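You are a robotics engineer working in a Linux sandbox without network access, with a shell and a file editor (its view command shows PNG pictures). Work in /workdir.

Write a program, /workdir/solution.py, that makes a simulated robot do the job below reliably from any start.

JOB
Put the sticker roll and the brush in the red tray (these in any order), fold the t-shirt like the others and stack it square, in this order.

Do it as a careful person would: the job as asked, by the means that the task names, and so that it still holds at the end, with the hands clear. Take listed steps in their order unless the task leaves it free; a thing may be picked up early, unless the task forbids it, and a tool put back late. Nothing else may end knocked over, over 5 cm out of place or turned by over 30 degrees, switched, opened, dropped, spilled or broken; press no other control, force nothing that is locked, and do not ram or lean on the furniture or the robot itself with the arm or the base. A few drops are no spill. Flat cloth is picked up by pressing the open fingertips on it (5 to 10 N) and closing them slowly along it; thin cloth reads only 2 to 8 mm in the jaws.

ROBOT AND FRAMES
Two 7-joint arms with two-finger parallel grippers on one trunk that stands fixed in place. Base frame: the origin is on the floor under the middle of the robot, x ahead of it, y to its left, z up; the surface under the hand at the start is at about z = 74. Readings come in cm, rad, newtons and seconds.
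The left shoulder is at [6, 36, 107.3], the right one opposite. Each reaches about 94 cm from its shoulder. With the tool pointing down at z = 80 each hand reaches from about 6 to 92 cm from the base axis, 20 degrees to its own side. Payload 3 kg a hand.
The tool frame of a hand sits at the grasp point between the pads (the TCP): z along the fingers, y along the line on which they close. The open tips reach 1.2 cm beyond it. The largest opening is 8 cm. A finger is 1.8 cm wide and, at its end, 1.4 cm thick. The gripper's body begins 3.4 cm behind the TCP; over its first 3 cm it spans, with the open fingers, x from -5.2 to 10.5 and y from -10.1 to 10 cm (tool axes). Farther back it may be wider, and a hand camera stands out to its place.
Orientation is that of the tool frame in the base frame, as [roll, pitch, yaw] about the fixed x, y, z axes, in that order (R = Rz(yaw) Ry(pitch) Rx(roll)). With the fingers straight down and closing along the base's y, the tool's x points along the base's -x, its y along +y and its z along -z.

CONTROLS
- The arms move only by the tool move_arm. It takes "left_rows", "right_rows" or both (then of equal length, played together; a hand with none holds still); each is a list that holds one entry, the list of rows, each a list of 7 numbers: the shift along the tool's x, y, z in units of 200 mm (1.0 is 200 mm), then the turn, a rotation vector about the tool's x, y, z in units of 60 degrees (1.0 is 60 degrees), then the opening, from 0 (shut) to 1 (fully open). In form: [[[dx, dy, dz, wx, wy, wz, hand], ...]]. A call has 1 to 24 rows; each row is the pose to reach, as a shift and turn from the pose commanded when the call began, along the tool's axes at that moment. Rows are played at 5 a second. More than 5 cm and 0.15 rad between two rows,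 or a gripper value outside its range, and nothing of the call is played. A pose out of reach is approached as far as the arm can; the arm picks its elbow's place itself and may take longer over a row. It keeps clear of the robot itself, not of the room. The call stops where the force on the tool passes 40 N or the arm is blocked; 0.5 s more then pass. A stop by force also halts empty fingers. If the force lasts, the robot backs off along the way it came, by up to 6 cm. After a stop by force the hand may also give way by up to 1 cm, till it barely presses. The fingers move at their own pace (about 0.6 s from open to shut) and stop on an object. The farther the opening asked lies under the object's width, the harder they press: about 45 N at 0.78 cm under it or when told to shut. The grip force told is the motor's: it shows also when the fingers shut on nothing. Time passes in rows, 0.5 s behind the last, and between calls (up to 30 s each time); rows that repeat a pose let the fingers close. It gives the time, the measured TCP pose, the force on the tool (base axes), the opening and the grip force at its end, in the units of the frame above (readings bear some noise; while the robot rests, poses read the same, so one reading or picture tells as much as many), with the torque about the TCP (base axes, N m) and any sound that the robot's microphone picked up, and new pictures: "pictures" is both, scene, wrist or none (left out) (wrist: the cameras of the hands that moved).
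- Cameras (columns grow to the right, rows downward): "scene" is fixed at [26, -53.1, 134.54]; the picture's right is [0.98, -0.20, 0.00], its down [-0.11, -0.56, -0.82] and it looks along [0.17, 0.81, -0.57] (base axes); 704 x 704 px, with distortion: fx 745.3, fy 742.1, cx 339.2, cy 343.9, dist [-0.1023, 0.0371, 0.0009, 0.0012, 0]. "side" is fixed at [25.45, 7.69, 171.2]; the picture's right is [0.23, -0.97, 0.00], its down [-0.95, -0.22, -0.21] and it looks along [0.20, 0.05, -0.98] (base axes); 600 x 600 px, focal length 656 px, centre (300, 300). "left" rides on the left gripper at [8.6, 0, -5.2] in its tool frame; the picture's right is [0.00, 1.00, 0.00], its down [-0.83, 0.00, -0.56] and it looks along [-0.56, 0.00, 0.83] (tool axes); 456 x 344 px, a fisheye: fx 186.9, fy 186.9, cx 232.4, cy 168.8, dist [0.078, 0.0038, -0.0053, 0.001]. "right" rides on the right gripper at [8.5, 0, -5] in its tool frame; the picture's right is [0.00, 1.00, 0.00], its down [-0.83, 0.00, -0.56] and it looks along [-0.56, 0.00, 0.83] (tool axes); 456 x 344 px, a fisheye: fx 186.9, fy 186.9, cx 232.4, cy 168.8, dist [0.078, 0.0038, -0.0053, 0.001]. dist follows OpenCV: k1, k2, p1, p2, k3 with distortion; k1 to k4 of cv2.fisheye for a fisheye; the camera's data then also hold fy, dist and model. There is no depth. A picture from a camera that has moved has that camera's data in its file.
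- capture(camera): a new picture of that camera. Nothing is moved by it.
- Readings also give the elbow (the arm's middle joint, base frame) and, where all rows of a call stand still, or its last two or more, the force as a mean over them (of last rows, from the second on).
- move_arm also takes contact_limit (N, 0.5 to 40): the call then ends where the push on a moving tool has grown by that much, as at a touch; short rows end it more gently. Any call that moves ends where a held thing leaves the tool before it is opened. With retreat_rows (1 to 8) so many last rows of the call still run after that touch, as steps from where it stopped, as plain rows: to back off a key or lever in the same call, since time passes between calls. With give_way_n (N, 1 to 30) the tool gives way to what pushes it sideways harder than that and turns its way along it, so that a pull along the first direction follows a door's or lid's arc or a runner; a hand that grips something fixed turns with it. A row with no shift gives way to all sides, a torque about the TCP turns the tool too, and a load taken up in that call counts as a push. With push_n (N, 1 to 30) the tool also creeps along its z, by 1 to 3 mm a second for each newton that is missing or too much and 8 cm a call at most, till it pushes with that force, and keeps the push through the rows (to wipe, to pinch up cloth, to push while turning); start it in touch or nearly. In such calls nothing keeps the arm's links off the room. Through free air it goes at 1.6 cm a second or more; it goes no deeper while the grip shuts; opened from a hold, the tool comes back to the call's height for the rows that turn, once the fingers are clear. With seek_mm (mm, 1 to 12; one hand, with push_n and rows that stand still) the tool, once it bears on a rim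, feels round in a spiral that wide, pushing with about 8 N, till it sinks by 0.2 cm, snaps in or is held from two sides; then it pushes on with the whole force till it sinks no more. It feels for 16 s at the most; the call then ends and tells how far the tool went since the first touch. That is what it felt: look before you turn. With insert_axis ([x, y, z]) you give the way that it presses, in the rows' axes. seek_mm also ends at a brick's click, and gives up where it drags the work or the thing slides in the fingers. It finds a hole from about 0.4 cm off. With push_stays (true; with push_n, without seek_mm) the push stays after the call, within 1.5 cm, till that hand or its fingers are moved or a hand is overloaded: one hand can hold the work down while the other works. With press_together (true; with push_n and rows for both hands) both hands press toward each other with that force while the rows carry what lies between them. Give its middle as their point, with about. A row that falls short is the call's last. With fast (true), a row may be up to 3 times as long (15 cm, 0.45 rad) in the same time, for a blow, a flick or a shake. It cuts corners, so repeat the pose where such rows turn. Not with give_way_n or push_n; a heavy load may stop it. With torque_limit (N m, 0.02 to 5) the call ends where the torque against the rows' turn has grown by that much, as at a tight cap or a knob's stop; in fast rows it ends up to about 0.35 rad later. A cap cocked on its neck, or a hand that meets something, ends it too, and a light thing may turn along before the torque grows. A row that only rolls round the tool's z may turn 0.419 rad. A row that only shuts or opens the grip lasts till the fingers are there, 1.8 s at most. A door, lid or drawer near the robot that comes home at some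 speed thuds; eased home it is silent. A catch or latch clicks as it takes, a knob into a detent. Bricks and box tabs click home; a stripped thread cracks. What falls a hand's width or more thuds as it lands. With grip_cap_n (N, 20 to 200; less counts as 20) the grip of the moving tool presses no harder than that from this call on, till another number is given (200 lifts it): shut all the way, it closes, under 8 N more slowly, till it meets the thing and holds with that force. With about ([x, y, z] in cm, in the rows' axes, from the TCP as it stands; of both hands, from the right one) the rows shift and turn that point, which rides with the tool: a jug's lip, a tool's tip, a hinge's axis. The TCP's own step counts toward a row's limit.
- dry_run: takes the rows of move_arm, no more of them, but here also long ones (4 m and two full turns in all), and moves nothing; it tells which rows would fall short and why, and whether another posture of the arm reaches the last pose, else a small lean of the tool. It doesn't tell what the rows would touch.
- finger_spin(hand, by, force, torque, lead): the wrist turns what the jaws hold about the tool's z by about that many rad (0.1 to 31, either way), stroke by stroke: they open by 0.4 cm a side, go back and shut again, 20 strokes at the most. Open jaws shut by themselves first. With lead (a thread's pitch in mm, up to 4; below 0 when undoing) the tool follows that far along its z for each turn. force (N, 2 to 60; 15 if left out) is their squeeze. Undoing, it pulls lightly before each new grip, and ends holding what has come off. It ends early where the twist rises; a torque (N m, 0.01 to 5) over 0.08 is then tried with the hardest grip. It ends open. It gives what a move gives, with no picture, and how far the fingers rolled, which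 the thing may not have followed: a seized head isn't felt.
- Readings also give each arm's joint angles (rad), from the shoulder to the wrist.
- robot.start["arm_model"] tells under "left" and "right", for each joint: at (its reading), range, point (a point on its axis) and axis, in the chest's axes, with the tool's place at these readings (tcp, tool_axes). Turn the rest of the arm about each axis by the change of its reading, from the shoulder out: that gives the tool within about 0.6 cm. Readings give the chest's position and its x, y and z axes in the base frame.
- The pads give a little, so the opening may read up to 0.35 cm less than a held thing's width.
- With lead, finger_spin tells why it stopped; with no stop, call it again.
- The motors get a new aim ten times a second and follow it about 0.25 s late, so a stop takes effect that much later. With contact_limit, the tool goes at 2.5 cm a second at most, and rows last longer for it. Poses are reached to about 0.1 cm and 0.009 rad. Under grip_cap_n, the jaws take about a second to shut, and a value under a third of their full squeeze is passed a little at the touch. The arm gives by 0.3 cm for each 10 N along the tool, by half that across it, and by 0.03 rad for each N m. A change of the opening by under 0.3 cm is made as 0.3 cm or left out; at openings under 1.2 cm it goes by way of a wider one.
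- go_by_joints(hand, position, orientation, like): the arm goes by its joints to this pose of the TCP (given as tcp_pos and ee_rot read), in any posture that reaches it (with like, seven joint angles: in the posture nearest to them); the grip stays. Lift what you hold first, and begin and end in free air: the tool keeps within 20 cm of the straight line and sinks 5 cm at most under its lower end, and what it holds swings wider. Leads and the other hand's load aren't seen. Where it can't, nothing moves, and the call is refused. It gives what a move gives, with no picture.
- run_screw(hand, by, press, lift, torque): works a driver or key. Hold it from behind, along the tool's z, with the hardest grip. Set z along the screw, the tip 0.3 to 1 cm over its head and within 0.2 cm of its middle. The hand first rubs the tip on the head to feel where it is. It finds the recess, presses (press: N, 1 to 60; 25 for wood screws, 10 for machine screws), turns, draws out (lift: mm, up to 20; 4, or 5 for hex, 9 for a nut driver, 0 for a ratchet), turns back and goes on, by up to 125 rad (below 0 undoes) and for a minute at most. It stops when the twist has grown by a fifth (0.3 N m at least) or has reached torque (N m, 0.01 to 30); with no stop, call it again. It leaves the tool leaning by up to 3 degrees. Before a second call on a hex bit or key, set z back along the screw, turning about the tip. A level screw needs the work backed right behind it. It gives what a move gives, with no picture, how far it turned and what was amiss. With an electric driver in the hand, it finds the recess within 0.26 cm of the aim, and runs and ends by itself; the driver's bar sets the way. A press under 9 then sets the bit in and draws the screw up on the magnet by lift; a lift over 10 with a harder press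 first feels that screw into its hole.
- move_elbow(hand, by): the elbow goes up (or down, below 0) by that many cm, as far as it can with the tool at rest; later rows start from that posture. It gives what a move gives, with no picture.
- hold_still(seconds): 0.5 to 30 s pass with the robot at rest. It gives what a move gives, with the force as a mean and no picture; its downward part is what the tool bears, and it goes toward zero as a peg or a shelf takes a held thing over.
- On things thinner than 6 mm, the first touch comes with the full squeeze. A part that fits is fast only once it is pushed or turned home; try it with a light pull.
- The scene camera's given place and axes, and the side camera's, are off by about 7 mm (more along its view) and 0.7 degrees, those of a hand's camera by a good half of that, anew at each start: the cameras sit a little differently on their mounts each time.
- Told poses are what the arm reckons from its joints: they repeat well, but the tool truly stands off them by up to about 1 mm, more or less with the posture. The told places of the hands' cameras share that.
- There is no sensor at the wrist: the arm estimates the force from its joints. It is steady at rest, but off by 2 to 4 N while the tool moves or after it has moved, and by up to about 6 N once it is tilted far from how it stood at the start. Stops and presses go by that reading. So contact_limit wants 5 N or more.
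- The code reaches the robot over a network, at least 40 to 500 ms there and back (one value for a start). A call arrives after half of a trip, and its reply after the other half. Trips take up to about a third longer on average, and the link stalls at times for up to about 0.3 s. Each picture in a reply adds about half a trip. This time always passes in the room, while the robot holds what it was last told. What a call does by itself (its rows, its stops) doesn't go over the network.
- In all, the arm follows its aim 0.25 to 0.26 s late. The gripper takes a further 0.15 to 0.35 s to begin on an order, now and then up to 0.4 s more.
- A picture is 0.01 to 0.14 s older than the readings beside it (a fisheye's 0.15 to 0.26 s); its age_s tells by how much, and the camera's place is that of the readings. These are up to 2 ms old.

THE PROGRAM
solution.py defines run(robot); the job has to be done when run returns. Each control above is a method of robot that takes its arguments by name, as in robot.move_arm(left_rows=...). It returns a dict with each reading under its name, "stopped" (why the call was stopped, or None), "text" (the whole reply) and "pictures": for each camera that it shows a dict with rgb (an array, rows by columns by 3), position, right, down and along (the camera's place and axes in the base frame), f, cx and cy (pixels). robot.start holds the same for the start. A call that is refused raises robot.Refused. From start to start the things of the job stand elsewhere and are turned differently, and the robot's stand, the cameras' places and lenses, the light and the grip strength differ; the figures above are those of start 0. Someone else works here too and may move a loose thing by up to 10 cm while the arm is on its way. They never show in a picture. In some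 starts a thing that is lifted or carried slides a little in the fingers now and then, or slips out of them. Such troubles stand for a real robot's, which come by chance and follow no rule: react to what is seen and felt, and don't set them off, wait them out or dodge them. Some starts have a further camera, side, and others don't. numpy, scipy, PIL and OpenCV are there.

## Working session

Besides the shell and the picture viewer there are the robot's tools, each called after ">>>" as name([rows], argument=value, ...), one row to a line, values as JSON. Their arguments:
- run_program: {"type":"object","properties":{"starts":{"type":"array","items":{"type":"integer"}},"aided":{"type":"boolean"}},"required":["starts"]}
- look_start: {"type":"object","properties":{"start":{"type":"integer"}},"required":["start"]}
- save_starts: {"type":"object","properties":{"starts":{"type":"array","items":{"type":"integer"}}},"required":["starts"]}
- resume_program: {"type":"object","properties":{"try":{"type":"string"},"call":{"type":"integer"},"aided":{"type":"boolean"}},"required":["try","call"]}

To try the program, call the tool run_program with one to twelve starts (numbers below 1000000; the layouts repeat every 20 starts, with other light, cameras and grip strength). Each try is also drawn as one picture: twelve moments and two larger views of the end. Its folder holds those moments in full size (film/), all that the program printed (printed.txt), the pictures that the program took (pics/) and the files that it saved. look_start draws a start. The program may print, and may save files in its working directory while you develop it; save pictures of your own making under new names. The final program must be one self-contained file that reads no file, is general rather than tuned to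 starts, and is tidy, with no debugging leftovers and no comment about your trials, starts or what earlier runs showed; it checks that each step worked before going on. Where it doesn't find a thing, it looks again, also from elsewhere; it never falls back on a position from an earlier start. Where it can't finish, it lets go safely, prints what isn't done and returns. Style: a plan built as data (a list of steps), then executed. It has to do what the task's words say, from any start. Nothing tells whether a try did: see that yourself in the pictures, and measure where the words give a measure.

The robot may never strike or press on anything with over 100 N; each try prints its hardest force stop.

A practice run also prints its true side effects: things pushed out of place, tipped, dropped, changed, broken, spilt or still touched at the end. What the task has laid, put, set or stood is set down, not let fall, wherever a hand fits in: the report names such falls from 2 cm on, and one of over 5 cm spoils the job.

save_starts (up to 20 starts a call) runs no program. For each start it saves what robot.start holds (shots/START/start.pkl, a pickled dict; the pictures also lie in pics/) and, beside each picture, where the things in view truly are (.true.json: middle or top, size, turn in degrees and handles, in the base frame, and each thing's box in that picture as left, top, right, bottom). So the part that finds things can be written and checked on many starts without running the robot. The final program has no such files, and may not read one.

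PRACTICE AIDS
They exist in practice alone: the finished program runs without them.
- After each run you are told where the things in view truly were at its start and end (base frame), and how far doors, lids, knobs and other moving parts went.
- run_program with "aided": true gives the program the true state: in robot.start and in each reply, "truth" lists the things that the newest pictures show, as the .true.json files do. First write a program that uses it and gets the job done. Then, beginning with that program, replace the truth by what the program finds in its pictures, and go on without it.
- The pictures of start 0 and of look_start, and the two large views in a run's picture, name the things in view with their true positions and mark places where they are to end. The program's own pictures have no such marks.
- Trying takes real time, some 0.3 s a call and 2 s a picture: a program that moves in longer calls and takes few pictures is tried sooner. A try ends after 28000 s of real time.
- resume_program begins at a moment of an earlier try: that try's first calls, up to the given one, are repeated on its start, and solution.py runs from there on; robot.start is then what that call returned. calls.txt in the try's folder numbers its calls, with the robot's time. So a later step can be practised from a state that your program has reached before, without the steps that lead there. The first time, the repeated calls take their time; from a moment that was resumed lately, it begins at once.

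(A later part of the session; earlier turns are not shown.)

View /workdir/v/all_side.jpg

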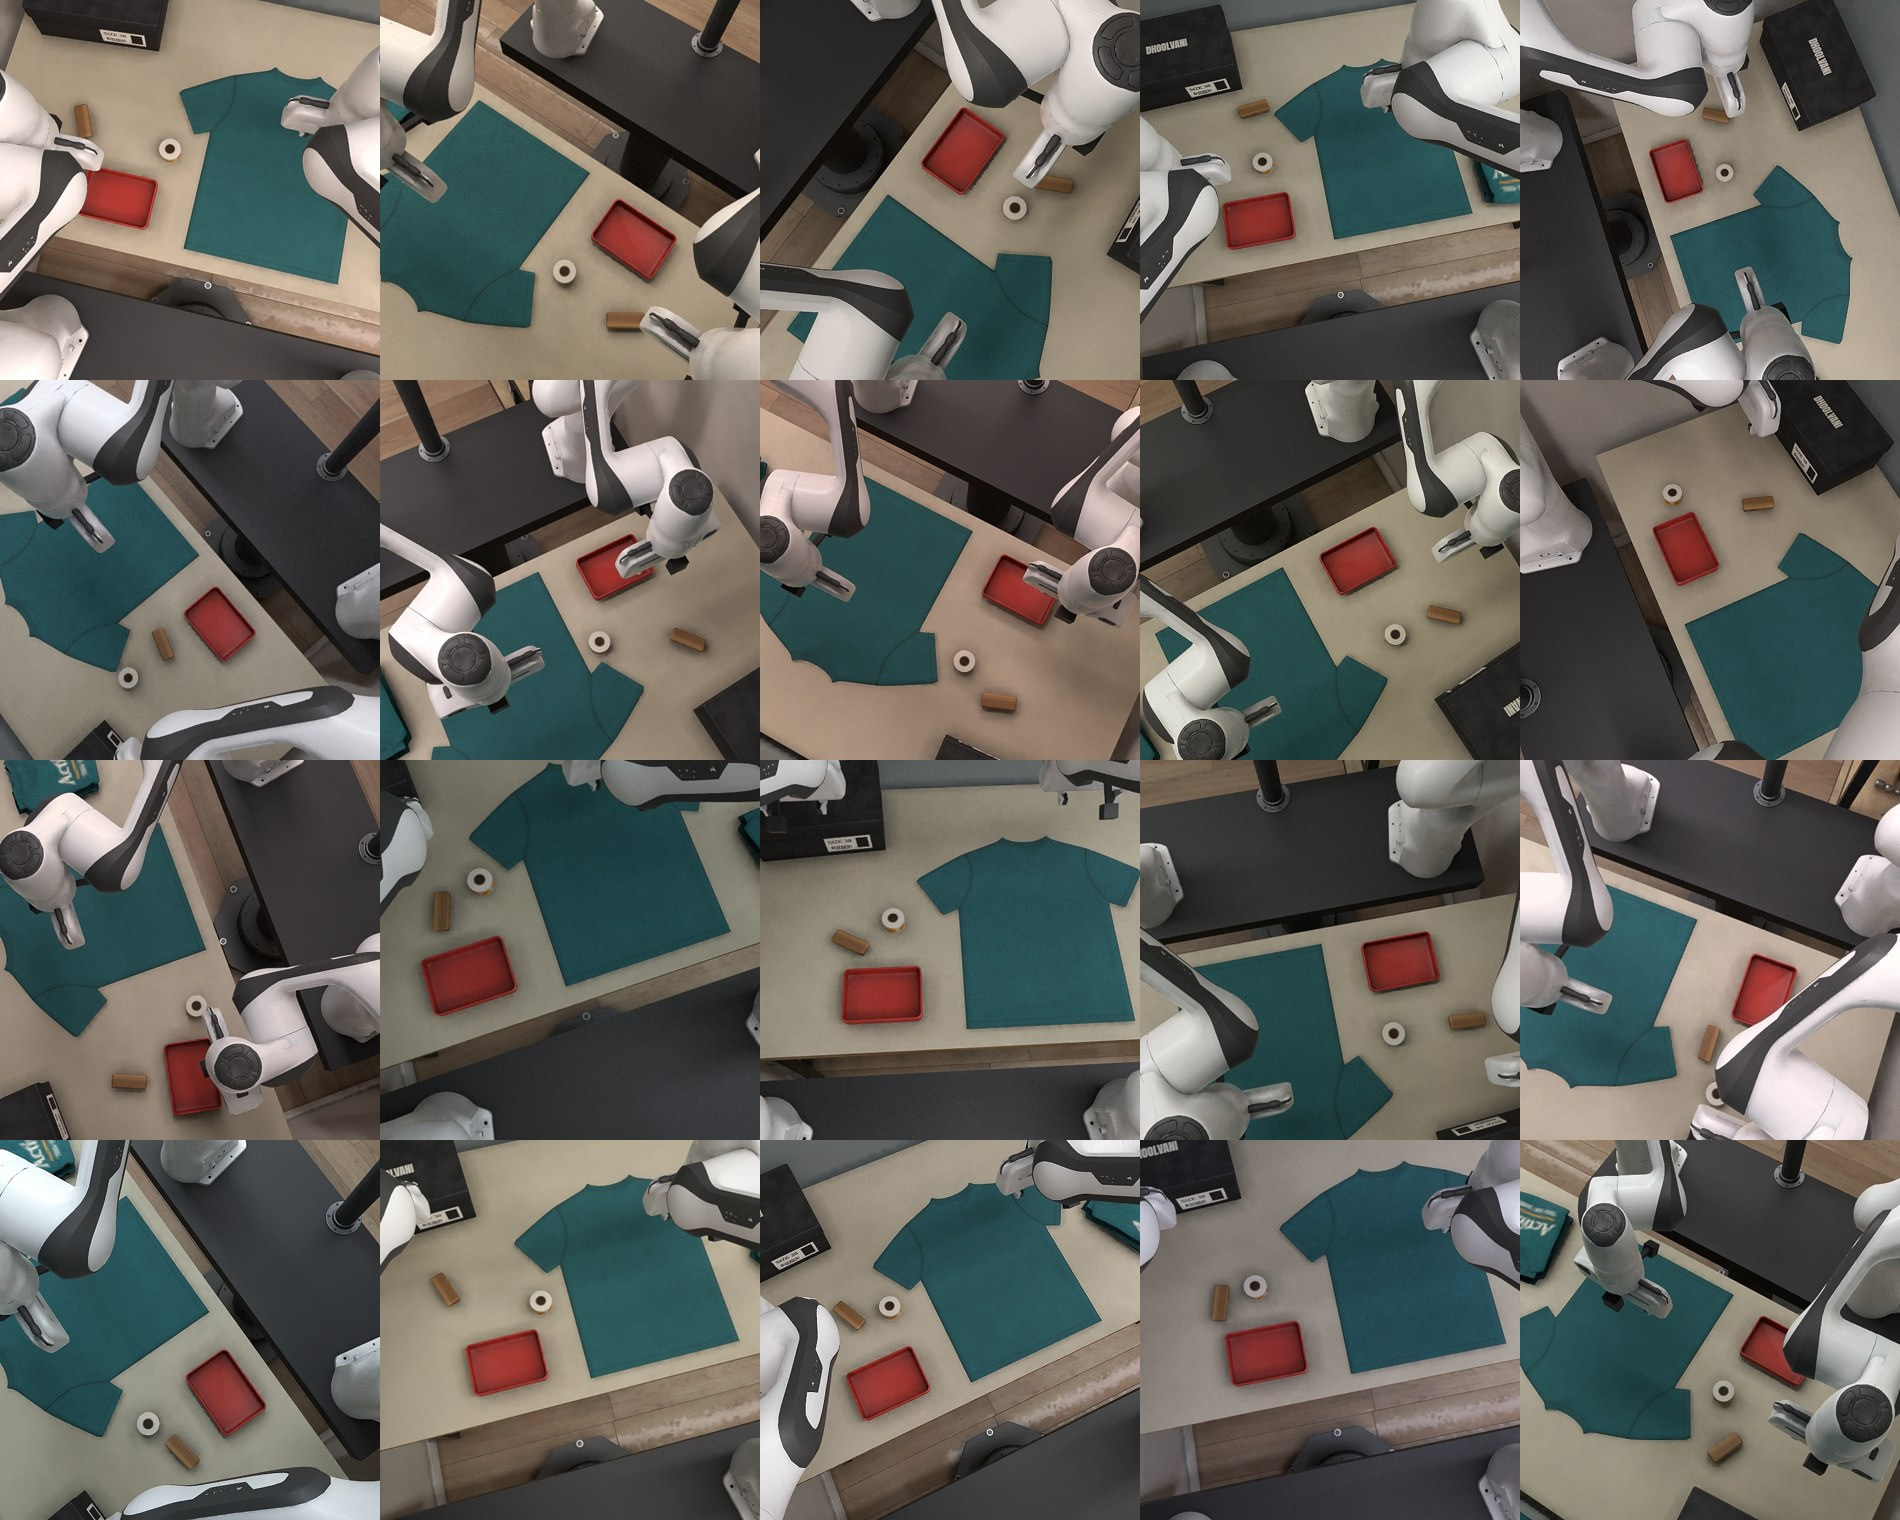

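View /workdir/v/all_scene.jpg

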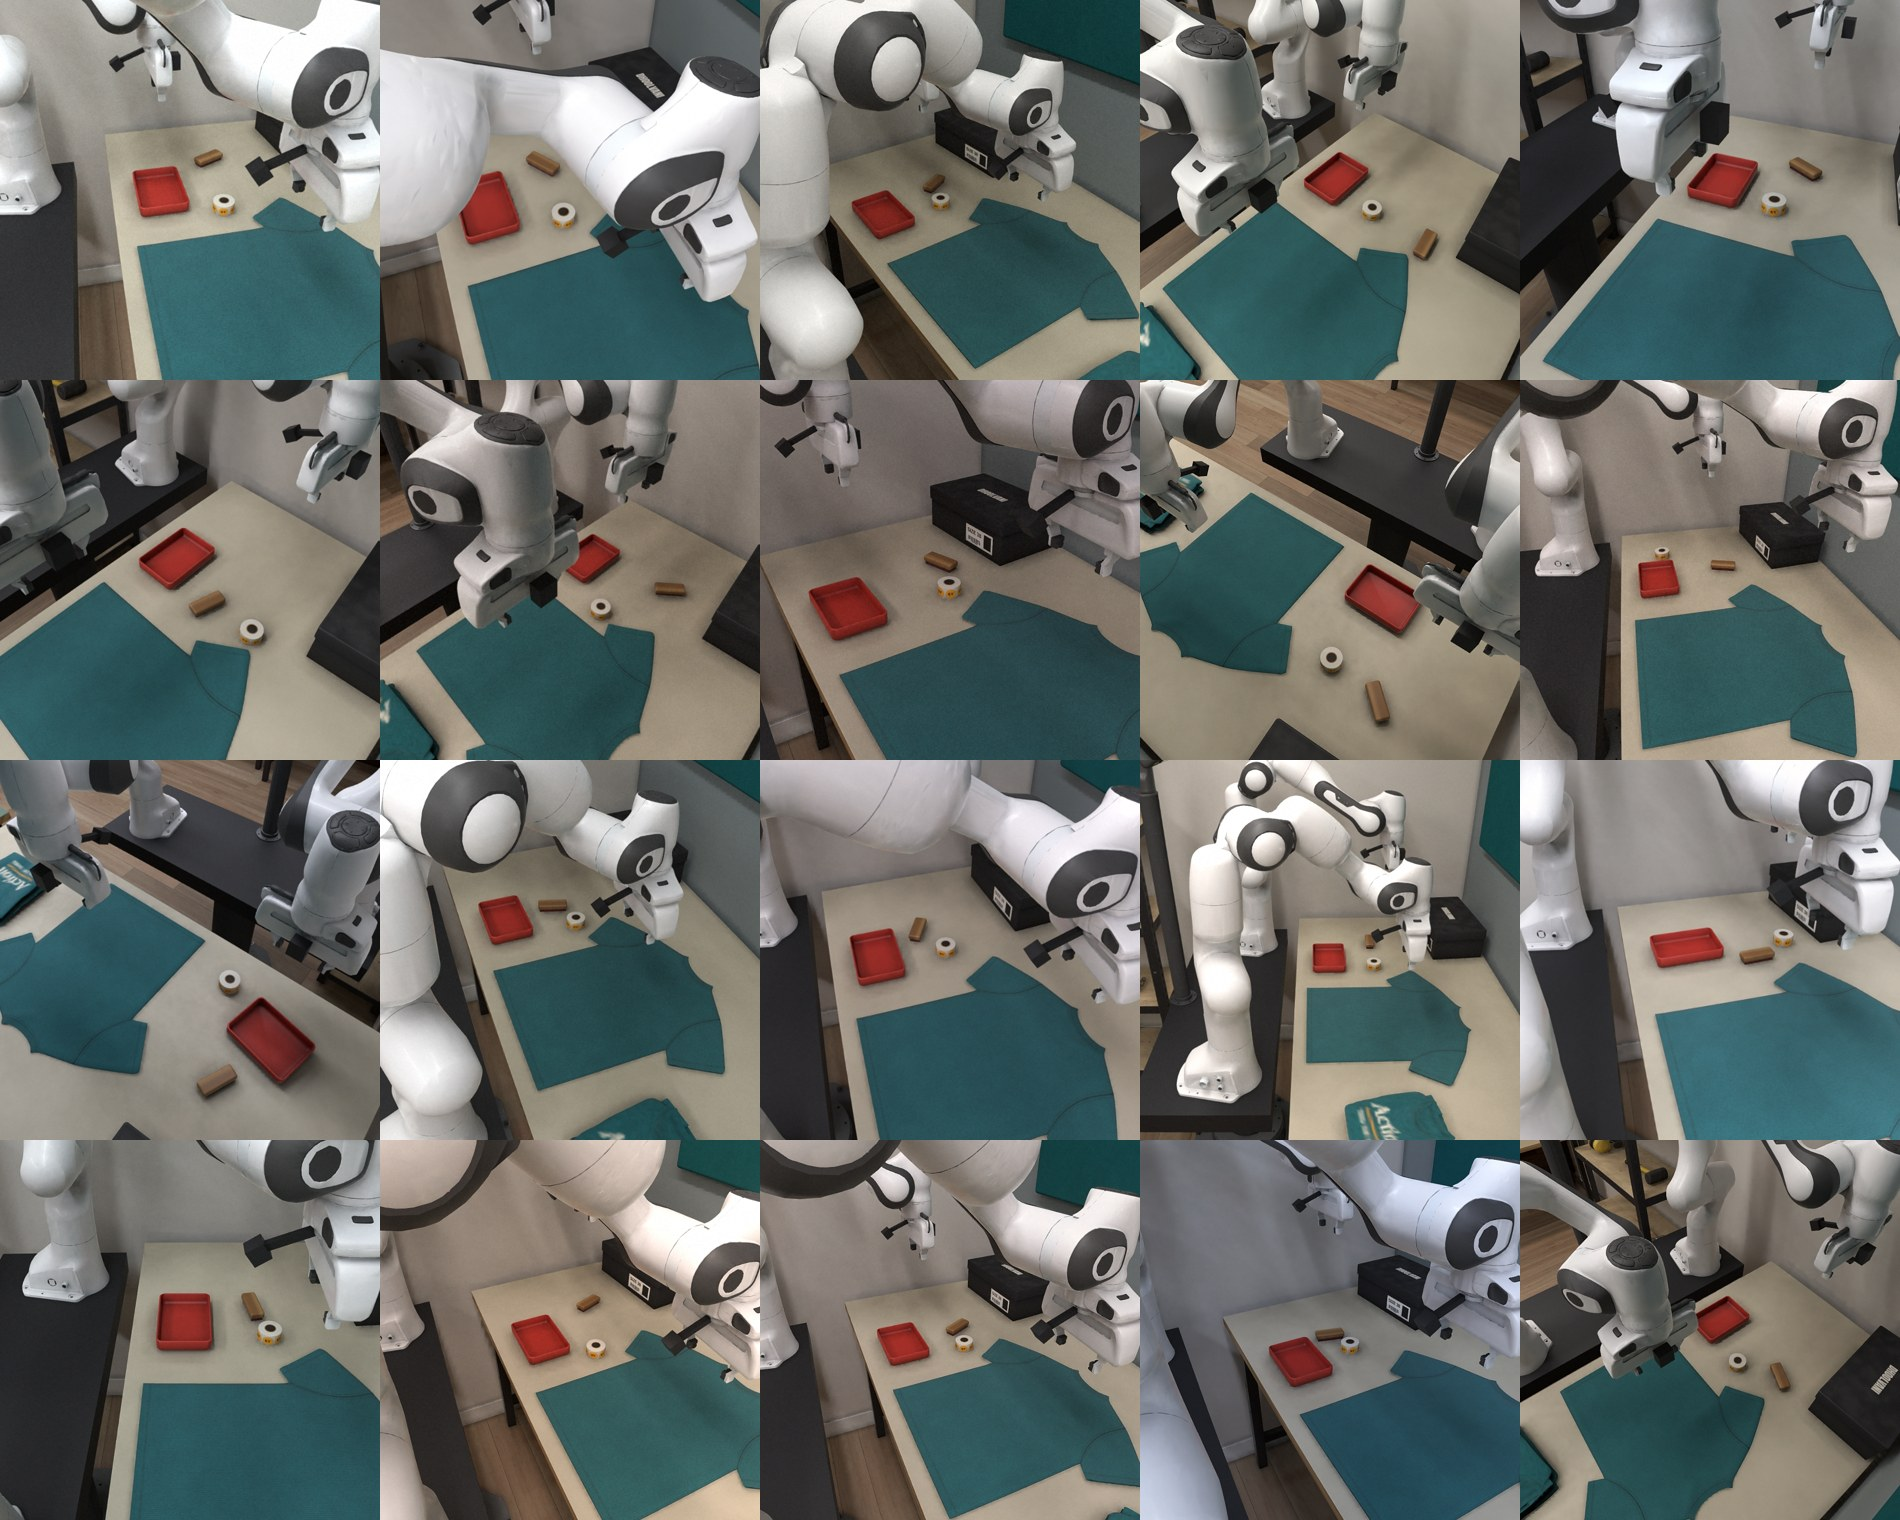

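```bash
mkdir -p /workdir/dev; cd /workdir; cat > dev/base.py <<'EOF'
import numpy as np, cv2, pickle
from scipy.spatial.transform import Rotation as Rot, Slerp

HANDS = ("left", "right")
DOWN = np.diag([-1.0, 1.0, -1.0])

def rz(deg): return Rot.from_euler("z", deg, degrees=True).as_matrix()
def ry(deg): return Rot.from_euler("y", deg, degrees=True).as_matrix()
def rx(deg): return Rot.from_euler("x", deg, degrees=True).as_matrix()
def tool(yaw=0.0, pitch=0.0, roll=0.0):
    return rz(yaw) @ ry(pitch) @ rx(roll) @ DOWN

class Arms:
    def __init__(s, robot):
        s.r = robot; s.last = dict(robot.start); s.n = 0
        s.open = {h: min(1.0, robot.start[h + "_gripper_width"] / 8) for h in HANDS}
        for h in HANDS:
            if robot.start[h + "_gripper_force"] > 5: s.open[h] = 0.0
    def pos(s, h): return np.array(s.last[h + "_tcp_pos"], float)
    def rot(s, h): return Rot.from_euler("xyz", s.last[h + "_ee_rot"]).as_matrix()
    def note(s, r):
        s.last.update(r); return r
    def show(s, tag=""):
        r = s.last
        print(tag, "t=%.1f" % r["time_s"], "STOP " + str(r["stopped"]) if r["stopped"] else "", *["| %s %s F%s w%.2f g%.0f" % (h[0], r[h + "_tcp_pos"], r[h + "_contact_force"], r[h + "_gripper_width"], r[h + "_gripper_force"]) for h in HANDS])
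    def move(s, step=4.0, turn=0.13, hold=0, **kw):
        """kw: left/right = list of (pos, R, opening); None keeps"""
        ways = {h: kw.pop(h) for h in HANDS if h in kw}
        ways = {h: (w if isinstance(w, list) else [w]) for h, w in ways.items()}
        cur = {h: (s.pos(h), s.rot(h), s.open[h]) for h in ways}
        seq = {h: [] for h in ways}
        for i in range(max(len(w) for w in ways.values())):
            nxt = {}; n = 1
            for h, w in ways.items():
                t = tuple(w[min(i, len(w) - 1)]) + (None, None)
                nxt[h] = tuple(c if v is None else v for c, v in zip(cur[h], (None if t[0] is None else np.array(t[0], float), t[1], t[2])))
                n = max(n, np.linalg.norm(nxt[h][0] - cur[h][0]) / step, Rot.from_matrix(cur[h][1].T @ nxt[h][1]).magnitude() / turn)
            n = int(np.ceil(n - 1e-6))
            for h in ways:
                a, b = cur[h], nxt[h]; rv = Rot.from_matrix(a[1].T @ b[1]).as_rotvec()
                for k in range(1, n + 1):
                    f = k / n
                    seq[h].append((a[0] + f * (b[0] - a[0]), a[1] @ Rot.from_rotvec(f * rv).as_matrix(), a[2] + f * (b[2] - a[2])))
            cur = nxt
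        for h in ways: seq[h] += [seq[h][-1]] * hold
        N = len(next(iter(seq.values()))); k = 0
        while k < N:
            rows = {}; m = 24
            for h in ways:
                p0, R0 = s.pos(h), s.rot(h)
                rows[h] = [[*(R0.T @ (p - p0) / 20), *(Rot.from_matrix(R0.T @ R).as_rotvec() / (np.pi / 3)), float(np.clip(o, 0, 1))] for p, R, o in seq[h][k:k + 24]]
                for j, (p, R, o) in enumerate(seq[h][k:k + 24]):
                    if Rot.from_matrix(R0.T @ R).magnitude() > 2.8: m = min(m, j); break
            r = s.note(s.r.move_arm(**{h + "_rows": [[[float(v) for v in row] for row in rows[h][:m]]] for h in ways}, **kw))
            for h in ways: s.open[h] = rows[h][:m][-1][6]
            k += m
            if r["stopped"]: break
        return r
    def snap(s, cam, name=None):
        r = s.r.capture(camera=cam); p = r["pictures"][cam]
        if name: pickle.dump(p, open(name + ".pkl", "wb"))
        return p
EOF
cat > dev/e1.py <<'EOF'
def run(robot):
    A = Arms(robot)
    r = A.move(right=((50,-55,108), tool(0,34)), left=((50,15,110), tool(0,34))); A.show()
    print(r["text"])
    A.snap("right","pile_a"); A.snap("left","l_a")
    A.move(right=((48,-50,98), tool(0,34))); A.show()
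    A.snap("right","pile_b")
    A.move(right=((55,-15,118), tool(0,34)), left=((50,35,110), tool(0,34))); A.show()
    A.snap("right","shirt_a")
    A.move(right=((35,-50,88), tool(0,0))); A.show()
    A.snap("right","pile_c")
    A.move(right=((35,-50,105), tool(0,0))); A.show()
    A.move(right=((45,-25,105), tool(-90,0))); A.show()
    A.move(right=((45,-33,88), tool(-90,0))); A.show()
    A.snap("right","pile_d")
EOF
cat dev/base.py dev/e1.py > solution.py
```

```text
(no output)
```

>>> run_program(starts=[0])

```text
start 0: the program ran to its end; ended at 24 s after 13 calls; force stops 0; side effects: none; picture: runs/002_start0/film.png
truly, at the start (base frame, cm): sticker roll middle [52.0, 18.7, 75.5], turned 73.0 degrees; red tray top [38.0, 28.0, 74.4], turned 90.0 degrees; brush middle [54.4, 41.2, 75.2], turned -155.0 degrees; teal t-shirt middle [55.9, -8.0, 74.2], its own corners (two of the hem, then the upper outer ends) [[29.9, -26.2, 74.2], [29.9, 10.2, 74.3], [68.6, 19.5, 74.3], [68.6, -35.4, 74.3]], the middle of its top edge [78.3, -8.0, 74.2], 100% lying open; red tray middle [38.0, 28.0, 75.5], turned -90.0 degrees; folded teal t-shirt middle [42.7, -47.9, 77.1], turned -90.0 degrees; folded teal t-shirt middle [43.6, -47.6, 75.0], turned -92.0 degrees
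truly, at the end (base frame, cm): sticker roll middle [52.0, 18.7, 75.5], turned 73.0 degrees; red tray top [38.0, 28.0, 74.4], turned 90.0 degrees; brush middle [54.4, 41.2, 75.2], turned -155.0 degrees; teal t-shirt middle [55.9, -8.0, 74.2], its own corners (two of the hem, then the upper outer ends) [[29.9, -26.2, 74.2], [29.9, 10.2, 74.3], [68.6, 19.5, 74.3], [68.6, -35.4, 74.3]], the middle of its top edge [78.3, -8.0, 74.2], 100% lying open; folded teal t-shirt middle [42.7, -47.9, 77.1], turned -90.0 degrees; folded teal t-shirt middle [43.6, -47.6, 75.0], turned -92.0 degrees; red tray middle [38.0, 28.0, 75.5], turned -90.0 degrees; box lid middle [86.0, 44.0, 84.2], turned -86.0 degrees
 t=3.6  | l [50.03, 15.12, 109.98] F[-0.8, 0.7, -2.9] w8.00 g0 | r [50.01, -54.95, 107.96] F[-1.7, 1.0, 0.8] w8.00 g0
time_s: 3.6
left_tcp_pos: [50.03, 15.12, 109.98]
left_ee_rot: [3.14, -0.593, -3.14]
left_contact_force: [-0.8, 0.7, -2.9]
left_wrist_torque: [-0.11, 0.11, 0.33]
left_gripper_width: 8.0
left_gripper_force: 0.1
left_joint angles: [0.101, 0.161, 0.271, 1.768, 0.169, 1.773, 0.368]
left_elbow: [18.6, 32.5, 137.22]
right_tcp_pos: [50.01, -54.95, 107.96]
right_ee_rot: [-3.136, -0.593, 3.135]
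right_contact_force: [-1.7, 1.0, 0.8]
right_wrist_torque: [-0.09, 0.04, -0.18]
right_gripper_width: 8.0
right_gripper_force: 0.0
right_joint angles: [-0.056, 0.15, -0.283, 1.833, -0.154, 1.726, -0.325]
right_elbow: [18.4, -38.99, 137.4]
left joints allow a turn about the tool's z of: [4.014, -1.745]
right joints allow a turn about the tool's z of: [2.443, -3.316]
chest position: [0.0, -0.0, 107.3]
chest axes: [[1.0, 0.0, 0.0], [0.0, 1.0, 0.0], [0.0, 0.0, 1.0]]
 t=6.7  | l [50.03, 15.12, 109.98] F[-0.7, 0.5, -3.1] w8.00 g0 | r [47.98, -50.07, 98.06] F[-1.2, 0.2, 0.9] w8.00 g0
 t=11.0  | l [50.05, 34.79, 110.01] F[-1.1, 1.3, -3.9] w8.00 g0 | r [55.09, -15.14, 117.93] F[-2.5, 1.0, -0.4] w8.00 g0
 t=14.9  | l [50.01, 34.8, 110.02] F[-2.0, 1.2, -3.7] w8.00 g0 | r [34.8, -49.86, 88.04] F[-0.5, -0.2, 0.0] w8.00 g0
 t=18.0  | l [50.01, 34.79, 110.02] F[-0.7, 0.2, -3.3] w8.00 g0 | r [35.11, -49.9, 105.01] F[-1.1, 0.1, -0.1] w8.00 g0
 t=21.4  | l [50.01, 34.78, 110.03] F[-2.1, 0.7, -4.0] w8.00 g0 | r [44.98, -24.91, 104.99] F[-0.2, 0.5, 0.1] w8.00 g0
 t=23.2  | l [49.98, 34.8, 110.0] F[-1.9, 1.5, -4.2] w8.00 g0 | r [45.05, -32.99, 88.0] F[-1.4, -0.8, 0.2] w8.00 g0
```

```bash
cd /workdir; ls runs/002_start0 runs/002_start0/*/; cat runs/002_start0/calls.txt | cut -c1-200; python3 -c "
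from PIL import Image
import pickle
M=Image.new('RGB',(912*2,688*2))
for i,n in enumerate(['pile_a','pile_b','pile_c','pile_d']):
    p=pickle.load(open(f'runs/002_start0/{n}.pkl','rb'))
    M.paste(Image.fromarray(p['rgb']).resize((912,688),Image.BICUBIC),((i%2)*912,(i//2)*688))
M.save('v/a.jpg',quality=90)
"
```

```text
runs/002_start0:
calls.txt
film
film.png
l_a.pkl
pics
pile_a.pkl
pile_b.pkl
pile_c.pkl
pile_d.pkl
printed.txt
shirt_a.pkl
solution.py

runs/002_start0/film/:
00_0s.png
01_0s.png
02_7s.png
03_7s.png
04_7s.png
05_15s.png
06_15s.png
07_21s.png
08_21s.png
09_21s.png
10_24s.png
11_24s.png

runs/002_start0/pics/:
000_left.json
000_left.png
000_right.json
000_right.png
000_scene.json
000_scene.png
000_side.json
000_side.png
002_right.json
002_right.png
003_left.json
003_left.png
006_right.json
006_right.png
008_right.json
008_right.png
011_right.json
011_right.png
016_right.json
016_right.png
1 3.6 s move_arm
2 4.0 s capture
3 4.4 s capture
4 6.7 s move_arm
5 7.1 s capture
6 11.0 s move_arm
7 11.3 s capture
8 14.9 s move_arm
9 15.2 s capture
10 18.0 s move_arm
11 21.4 s move_arm
12 23.2 s move_arm
13 23.5 s capture
```

View /workdir/v/a.jpg

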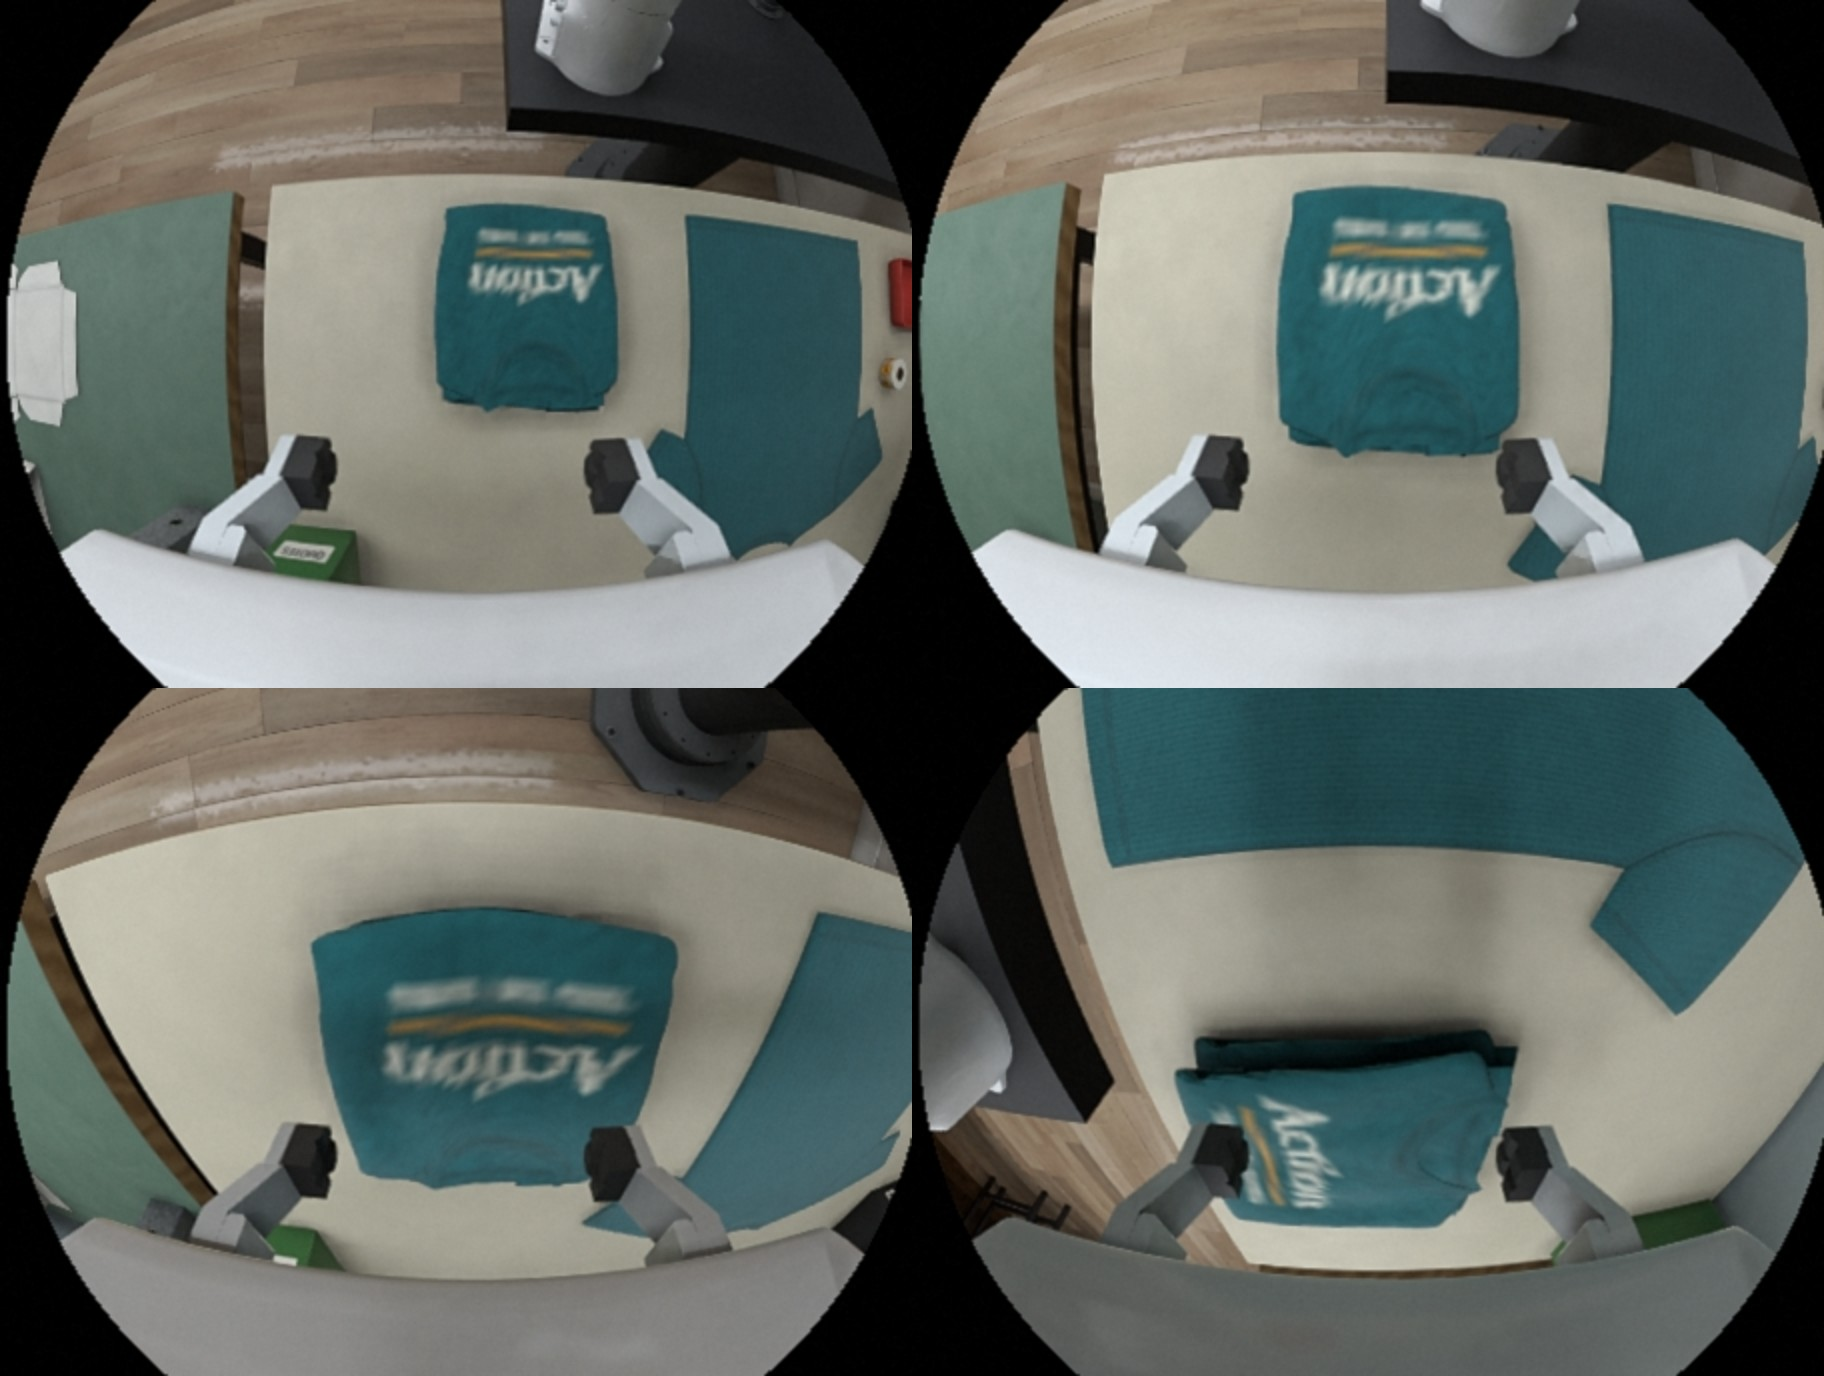

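View /workdir/runs/002_start0/film.png

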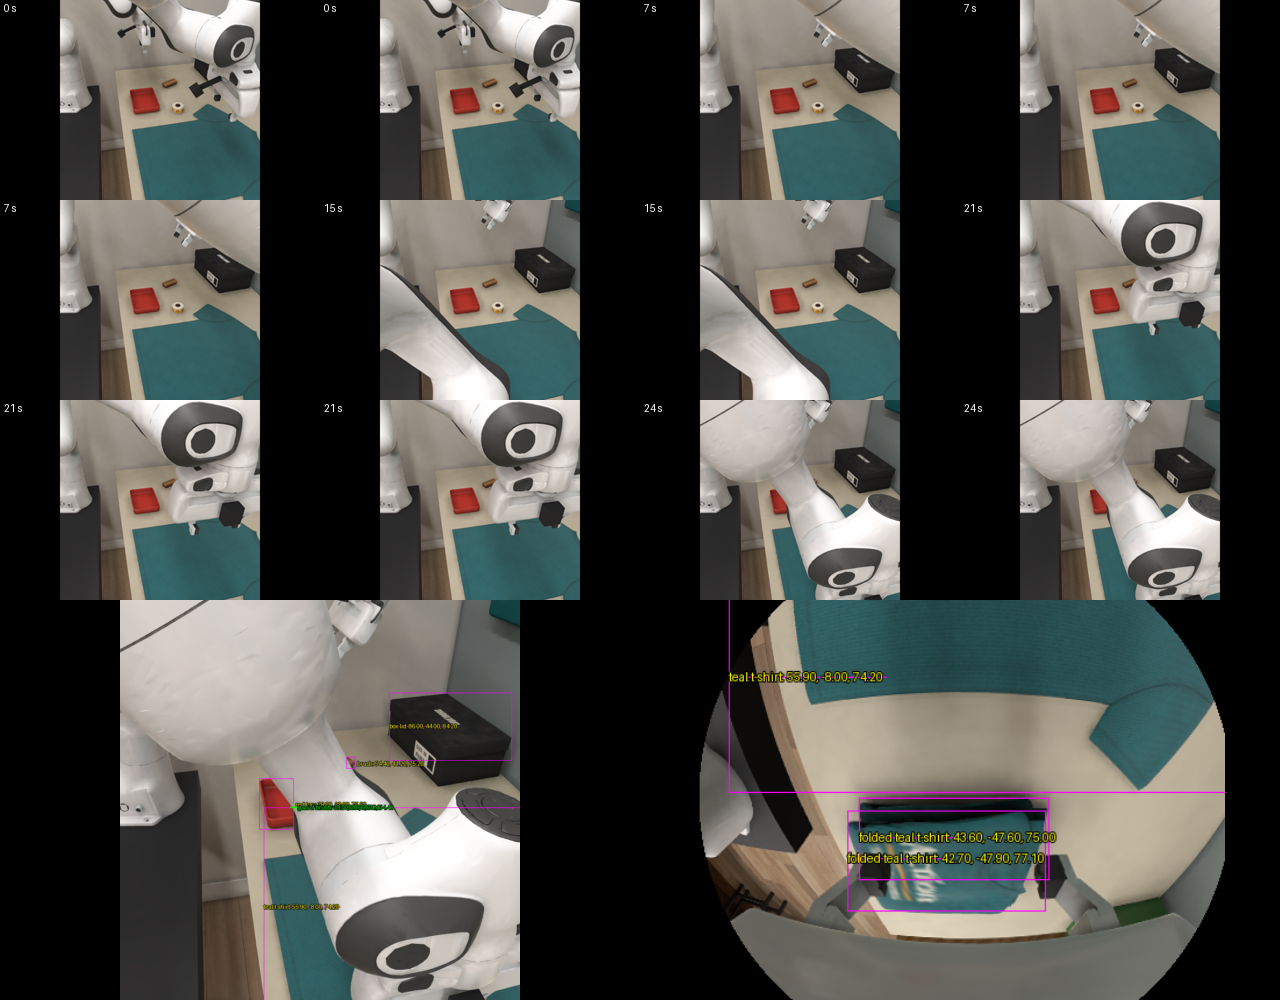

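```bash
cd /workdir; cat >> dev/base.py <<'EOF'

def project(cam, pts):
    d = np.asarray(pts, float) - np.asarray(cam["position"])
    x, y, z = d @ np.asarray(cam["right"]), d @ np.asarray(cam["down"]), d @ np.asarray(cam["along"])
    k = cam.get("dist", np.zeros(5))
    if cam.get("model") == "fisheye":
        r = np.hypot(x, y) + 1e-9; t = np.arctan2(r, z); t2 = t * t
        g = t * (1 + t2 * (k[0] + t2 * (k[1] + t2 * (k[2] + t2 * k[3])))) / r
        a, b, ok = x * g, y * g, t < 1.12
    else:
        zz = np.maximum(z, 1e-3); a, b = x / zz, y / zz; r2 = a * a + b * b; ok = (z > 0) & (r2 < 0.8)
        g = 1 + r2 * (k[0] + r2 * (k[1] + r2 * k[4]))
        a, b = a * g + 2 * k[2] * a * b + k[3] * (r2 + 2 * a * a), b * g + k[2] * (r2 + 2 * b * b) + 2 * k[3] * a * b
    return cam["cx"] + cam["f"] * a, cam["cy"] + cam.get("fy", cam["f"]) * b, ok

def pinch(A, spots, opening=3.0, push=7, z=74.0, rows=10):
    """spots: hand -> (xy, R)"""
    o = opening / 8
    A.move(**{h: ((*p, z + 5), R, o) for h, (p, R) in spots.items()}); A.show("over")
    A.move(step=1.0, **{h: ((*p, z + 1.7), R, o) for h, (p, R) in spots.items()}); A.show("near")
    A.note(A.r.move_arm(**{h + "_rows": [[[0, 0, 0, 0, 0, 0, o]] * 8] for h in spots}, push_n=push)); A.show("pressed")
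    A.note(A.r.move_arm(**{h + "_rows": [[[0, 0, 0, 0, 0, 0, max(0, o * (1 - k / rows))] for k in range(1, rows + 4)]] for h in spots}, push_n=push)); A.show("shut")
    for h in spots: A.open[h] = 0
EOF
cat > dev/view.py <<'EOF'
import sys, pickle, json, glob, os, numpy as np, cv2
sys.path.insert(0, '/workdir/dev')
from base import project
def load(f):
    if f.endswith('.pkl'): return pickle.load(open(f, 'rb'))
    c = json.load(open(f[:-4] + '.json')); c['rgb'] = cv2.imread(f)[..., ::-1].copy(); return c
def ortho(cam, box, z=74.3, ppc=10, grid=True):
    x0, x1, y0, y1 = box
    X, Y = np.meshgrid(np.arange(x1, x0, -1 / ppc), np.arange(y1, y0, -1 / ppc), indexing='ij')
    u, v, ok = project(cam, np.stack([X, Y, np.full_like(X, z)], -1))
    im = cv2.remap(np.ascontiguousarray(cam['rgb']), u.astype('f4'), v.astype('f4'), cv2.INTER_CUBIC); im[~ok] = 0
    im = np.clip(255 * (im / 255.) ** 0.75, 0, 255).astype('u1')
    if grid:
        for x in range(int(np.ceil(x0 / 5) * 5), int(x1) + 1, 5):
            for y in range(int(np.ceil(y0 / 5) * 5), int(y1) + 1, 5):
                cv2.drawMarker(im, (int(round((y1 - y) * ppc)), int(round((x1 - x) * ppc))), (255, 0, 255), cv2.MARKER_CROSS, 5 if (x % 10 or y % 10) else 9)
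            if x % 10 == 0: cv2.putText(im, str(x), (2, int((x1 - x) * ppc) + 4), 0, .4, (255, 255, 0))
        for y in range(int(np.ceil(y0 / 10) * 10), int(y1) + 1, 10): cv2.putText(im, str(y), (int((y1 - y) * ppc) - 10, 12), 0, .4, (255, 255, 0))
    return im
def sheet(ims, out, cols=3, h=None, names=None):
    if h: ims = [cv2.resize(i, (int(i.shape[1] * h / i.shape[0]), h), interpolation=cv2.INTER_AREA if i.shape[0] > h else cv2.INTER_CUBIC) for i in ims]
    H = max(i.shape[0] for i in ims); W = max(i.shape[1] for i in ims); rows = -(-len(ims) // cols)
    M = np.zeros((rows * H, min(cols, len(ims)) * W, 3), 'u1')
    for k, i in enumerate(ims):
        i = np.ascontiguousarray(i)
        if names: cv2.putText(i, names[k], (25, i.shape[0] - 8), 0, .5, (255, 60, 60), 2)
        M[k // cols * H:k // cols * H + i.shape[0], k % cols * W:k % cols * W + i.shape[1]] = i
    cv2.imwrite(out, M[..., ::-1], [cv2.IMWRITE_JPEG_QUALITY, 88])
def last(): return sorted(glob.glob('/workdir/runs/*'))[-1]
if __name__ == '__main__':
    # view.py [run] cols h : all pkl of a run; names with _o are drawn from above
    run = last() if sys.argv[1] == '-' else glob.glob('/workdir/runs/' + sys.argv[1] + '*')[0]
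    box = eval(sys.argv[2]); cols = int(sys.argv[3]); h = int(sys.argv[4]); pat = sys.argv[5] if len(sys.argv) > 5 else '*'
    fs = sorted(glob.glob(run + '/' + pat + '.pkl'))
    ims = [ortho(load(f), box) if '_o' in os.path.basename(f) else np.clip(255 * (load(f)['rgb'] / 255.) ** .75, 0, 255).astype('u1') for f in fs]
    sheet(ims, '/workdir/v/a.jpg', cols, h, [os.path.basename(f)[:-4] for f in fs])
EOF
cat > dev/e2.py <<'EOF'
def run(robot):
    A = Arms(robot)
    X0, Y0 = 24.9, -13.0   # start 13
    A.move(right=((X0+36,Y0,112), tool(0,34)), left=((40,35,105), tool(0,0))); A.show()
    A.snap("right","a0_o")
    # right side: left hand hem corner, right hand sleeve
    pl = np.array([X0+2.5, Y0-18.2+1.5]); pr = np.array([X0+37.5, Y0-27.5+2.8])
    A.move(right=((*pr,90), tool(0)), left=((*pl,90), tool(0))); A.show()
    pinch(A, {"left": (pl, tool(0)), "right": (pr, tool(0))})
    A.snap("left","a1l"); A.snap("right","a1r")
    yf = Y0-10.75
    def arc(p, a):
        r = yf - p[1]
        return ((p[0], yf - r*np.cos(np.radians(a)), 75.3 + 0.8*r*np.sin(np.radians(a))), tool(0), 0)
    A.move(step=2, left=[arc(pl,a) for a in range(15,91,15)], right=[arc(pr,a) for a in range(15,91,15)]); A.show("up")
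    A.snap("scene","a2s"); A.snap("left","a2l"); A.snap("right","a2r")
    A.move(step=2, left=[arc(pl,a) for a in range(105,171,13)], right=[arc(pr,a) for a in range(105,171,13)]); A.show("down")
    A.snap("scene","a3s"); A.snap("left","a3l"); A.snap("right","a3r")
    A.move(left=(None,None,0.4), right=(None,None,0.4), hold=3)
    A.move(step=2, left=(A.pos("left")+[0,2,10],), right=(A.pos("right")+[0,2,10],)); A.show("off")
    A.move(right=((X0+36,Y0,112), tool(0,34),1), left=((40,35,105), tool(0,0),1)); A.show()
    A.snap("right","a4_o"); A.snap("scene","a4s")
EOF
cat dev/base.py dev/e2.py > solution.py
```

```text
(no output)
```

>>> run_program(starts=[13])

```text
start 13: the program ran to its end; ended at 41 s after 22 calls; force stops 0; side effects: none; picture: runs/003_start13/film.png
truly, at the start (base frame, cm): sticker roll middle [49.3, 17.8, 75.5], turned 119.0 degrees; red tray top [33.0, 23.0, 74.4], turned 90.0 degrees; brush middle [49.6, 35.6, 75.2], turned 87.0 degrees; teal t-shirt middle [50.9, -13.0, 74.2], its own corners (two of the hem, then the upper outer ends) [[24.9, -31.2, 74.2], [24.9, 5.2, 74.3], [63.6, 14.5, 74.3], [63.6, -40.4, 74.3]], the middle of its top edge [73.3, -13.0, 74.2], 100% lying open; box lid middle [81.0, 39.0, 84.2], turned -86.0 degrees; shoe box middle [81.0, 39.0, 79.8], turned -86.0 degrees; red tray middle [33.0, 23.0, 75.5], turned -90.0 degrees
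truly, at the end (base frame, cm): sticker roll middle [49.3, 17.8, 75.5], turned 119.0 degrees; red tray top [33.0, 23.0, 74.4], turned 90.0 degrees; brush middle [49.6, 35.6, 75.2], turned 87.0 degrees; teal t-shirt middle [50.7, -10.6, 74.5], its own corners (two of the hem, then the upper outer ends) [[25.2, -16.4, 75.8], [24.8, 3.9, 74.2], [63.4, 13.2, 74.2], [60.7, -11.9, 75.1]], the middle of its top edge [73.1, -14.3, 74.2], 77% lying open; red tray middle [33.0, 23.0, 75.5], turned -90.0 degrees
 t=1.8  | l [39.96, 34.97, 105.0] F[-1.0, -0.4, 0.8] w8.00 g0 | r [60.91, -13.05, 112.02] F[-3.1, -1.1, -1.1] w8.00 g0
 t=7.5  | l [27.43, -29.68, 90.21] F[-0.8, -0.7, -1.0] w8.00 g0 | r [62.13, -37.56, 89.99] F[-2.4, -0.6, 0.7] w8.00 g0
over t=9.9  | l [27.28, -29.68, 79.04] F[-1.2, 0.5, -1.0] w3.04 g0 | r [62.37, -37.8, 79.01] F[-1.4, 0.3, 0.0] w2.99 g0
near t=11.6  | l [27.44, -29.75, 75.74] F[-1.6, -0.5, -1.5] w3.04 g0 | r [62.39, -37.69, 75.7] F[-1.2, 0.5, 0.6] w2.99 g0
pressed t=14.2  | l [27.41, -29.83, 75.51] F[-0.1, -1.0, 6.8] w2.98 g0 | r [62.42, -37.7, 75.47] F[-4.0, -0.5, 7.3] w2.99 g0
shut t=19.2  | l [27.39, -29.84, 75.51] F[-0.5, -0.5, 6.1] w0.36 g32 | r [62.44, -37.67, 75.48] F[-1.1, -0.2, 6.8] w0.13 g42
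up t=24.0  | l [27.41, -23.6, 79.59] F[-2.0, -0.8, 0.1] w0.36 g33 | r [62.33, -23.83, 86.21] F[-0.4, -0.9, 0.8] w0.13 g42
down t=29.5  | l [27.31, -17.96, 76.18] F[-1.0, 2.5, 0.1] w0.36 g32 | r [62.4, -10.02, 77.28] F[-1.7, 0.0, 2.2] w0.12 g42
off t=35.9  | l [27.35, -15.91, 86.17] F[-0.3, 0.0, -1.9] w3.16 g0 | r [62.35, -7.98, 87.19] F[-1.1, -0.3, -0.7] w3.22 g0
 t=39.8  | l [39.85, 35.01, 105.06] F[-1.5, -1.4, 0.1] w7.96 g0 | r [60.97, -12.93, 112.12] F[-1.7, -0.3, -0.3] w8.00 g0
```

```bash
cd /workdir; python3 dev/view.py - "(20,80,-48,22)" 4 360
```

```text
(no output)
```

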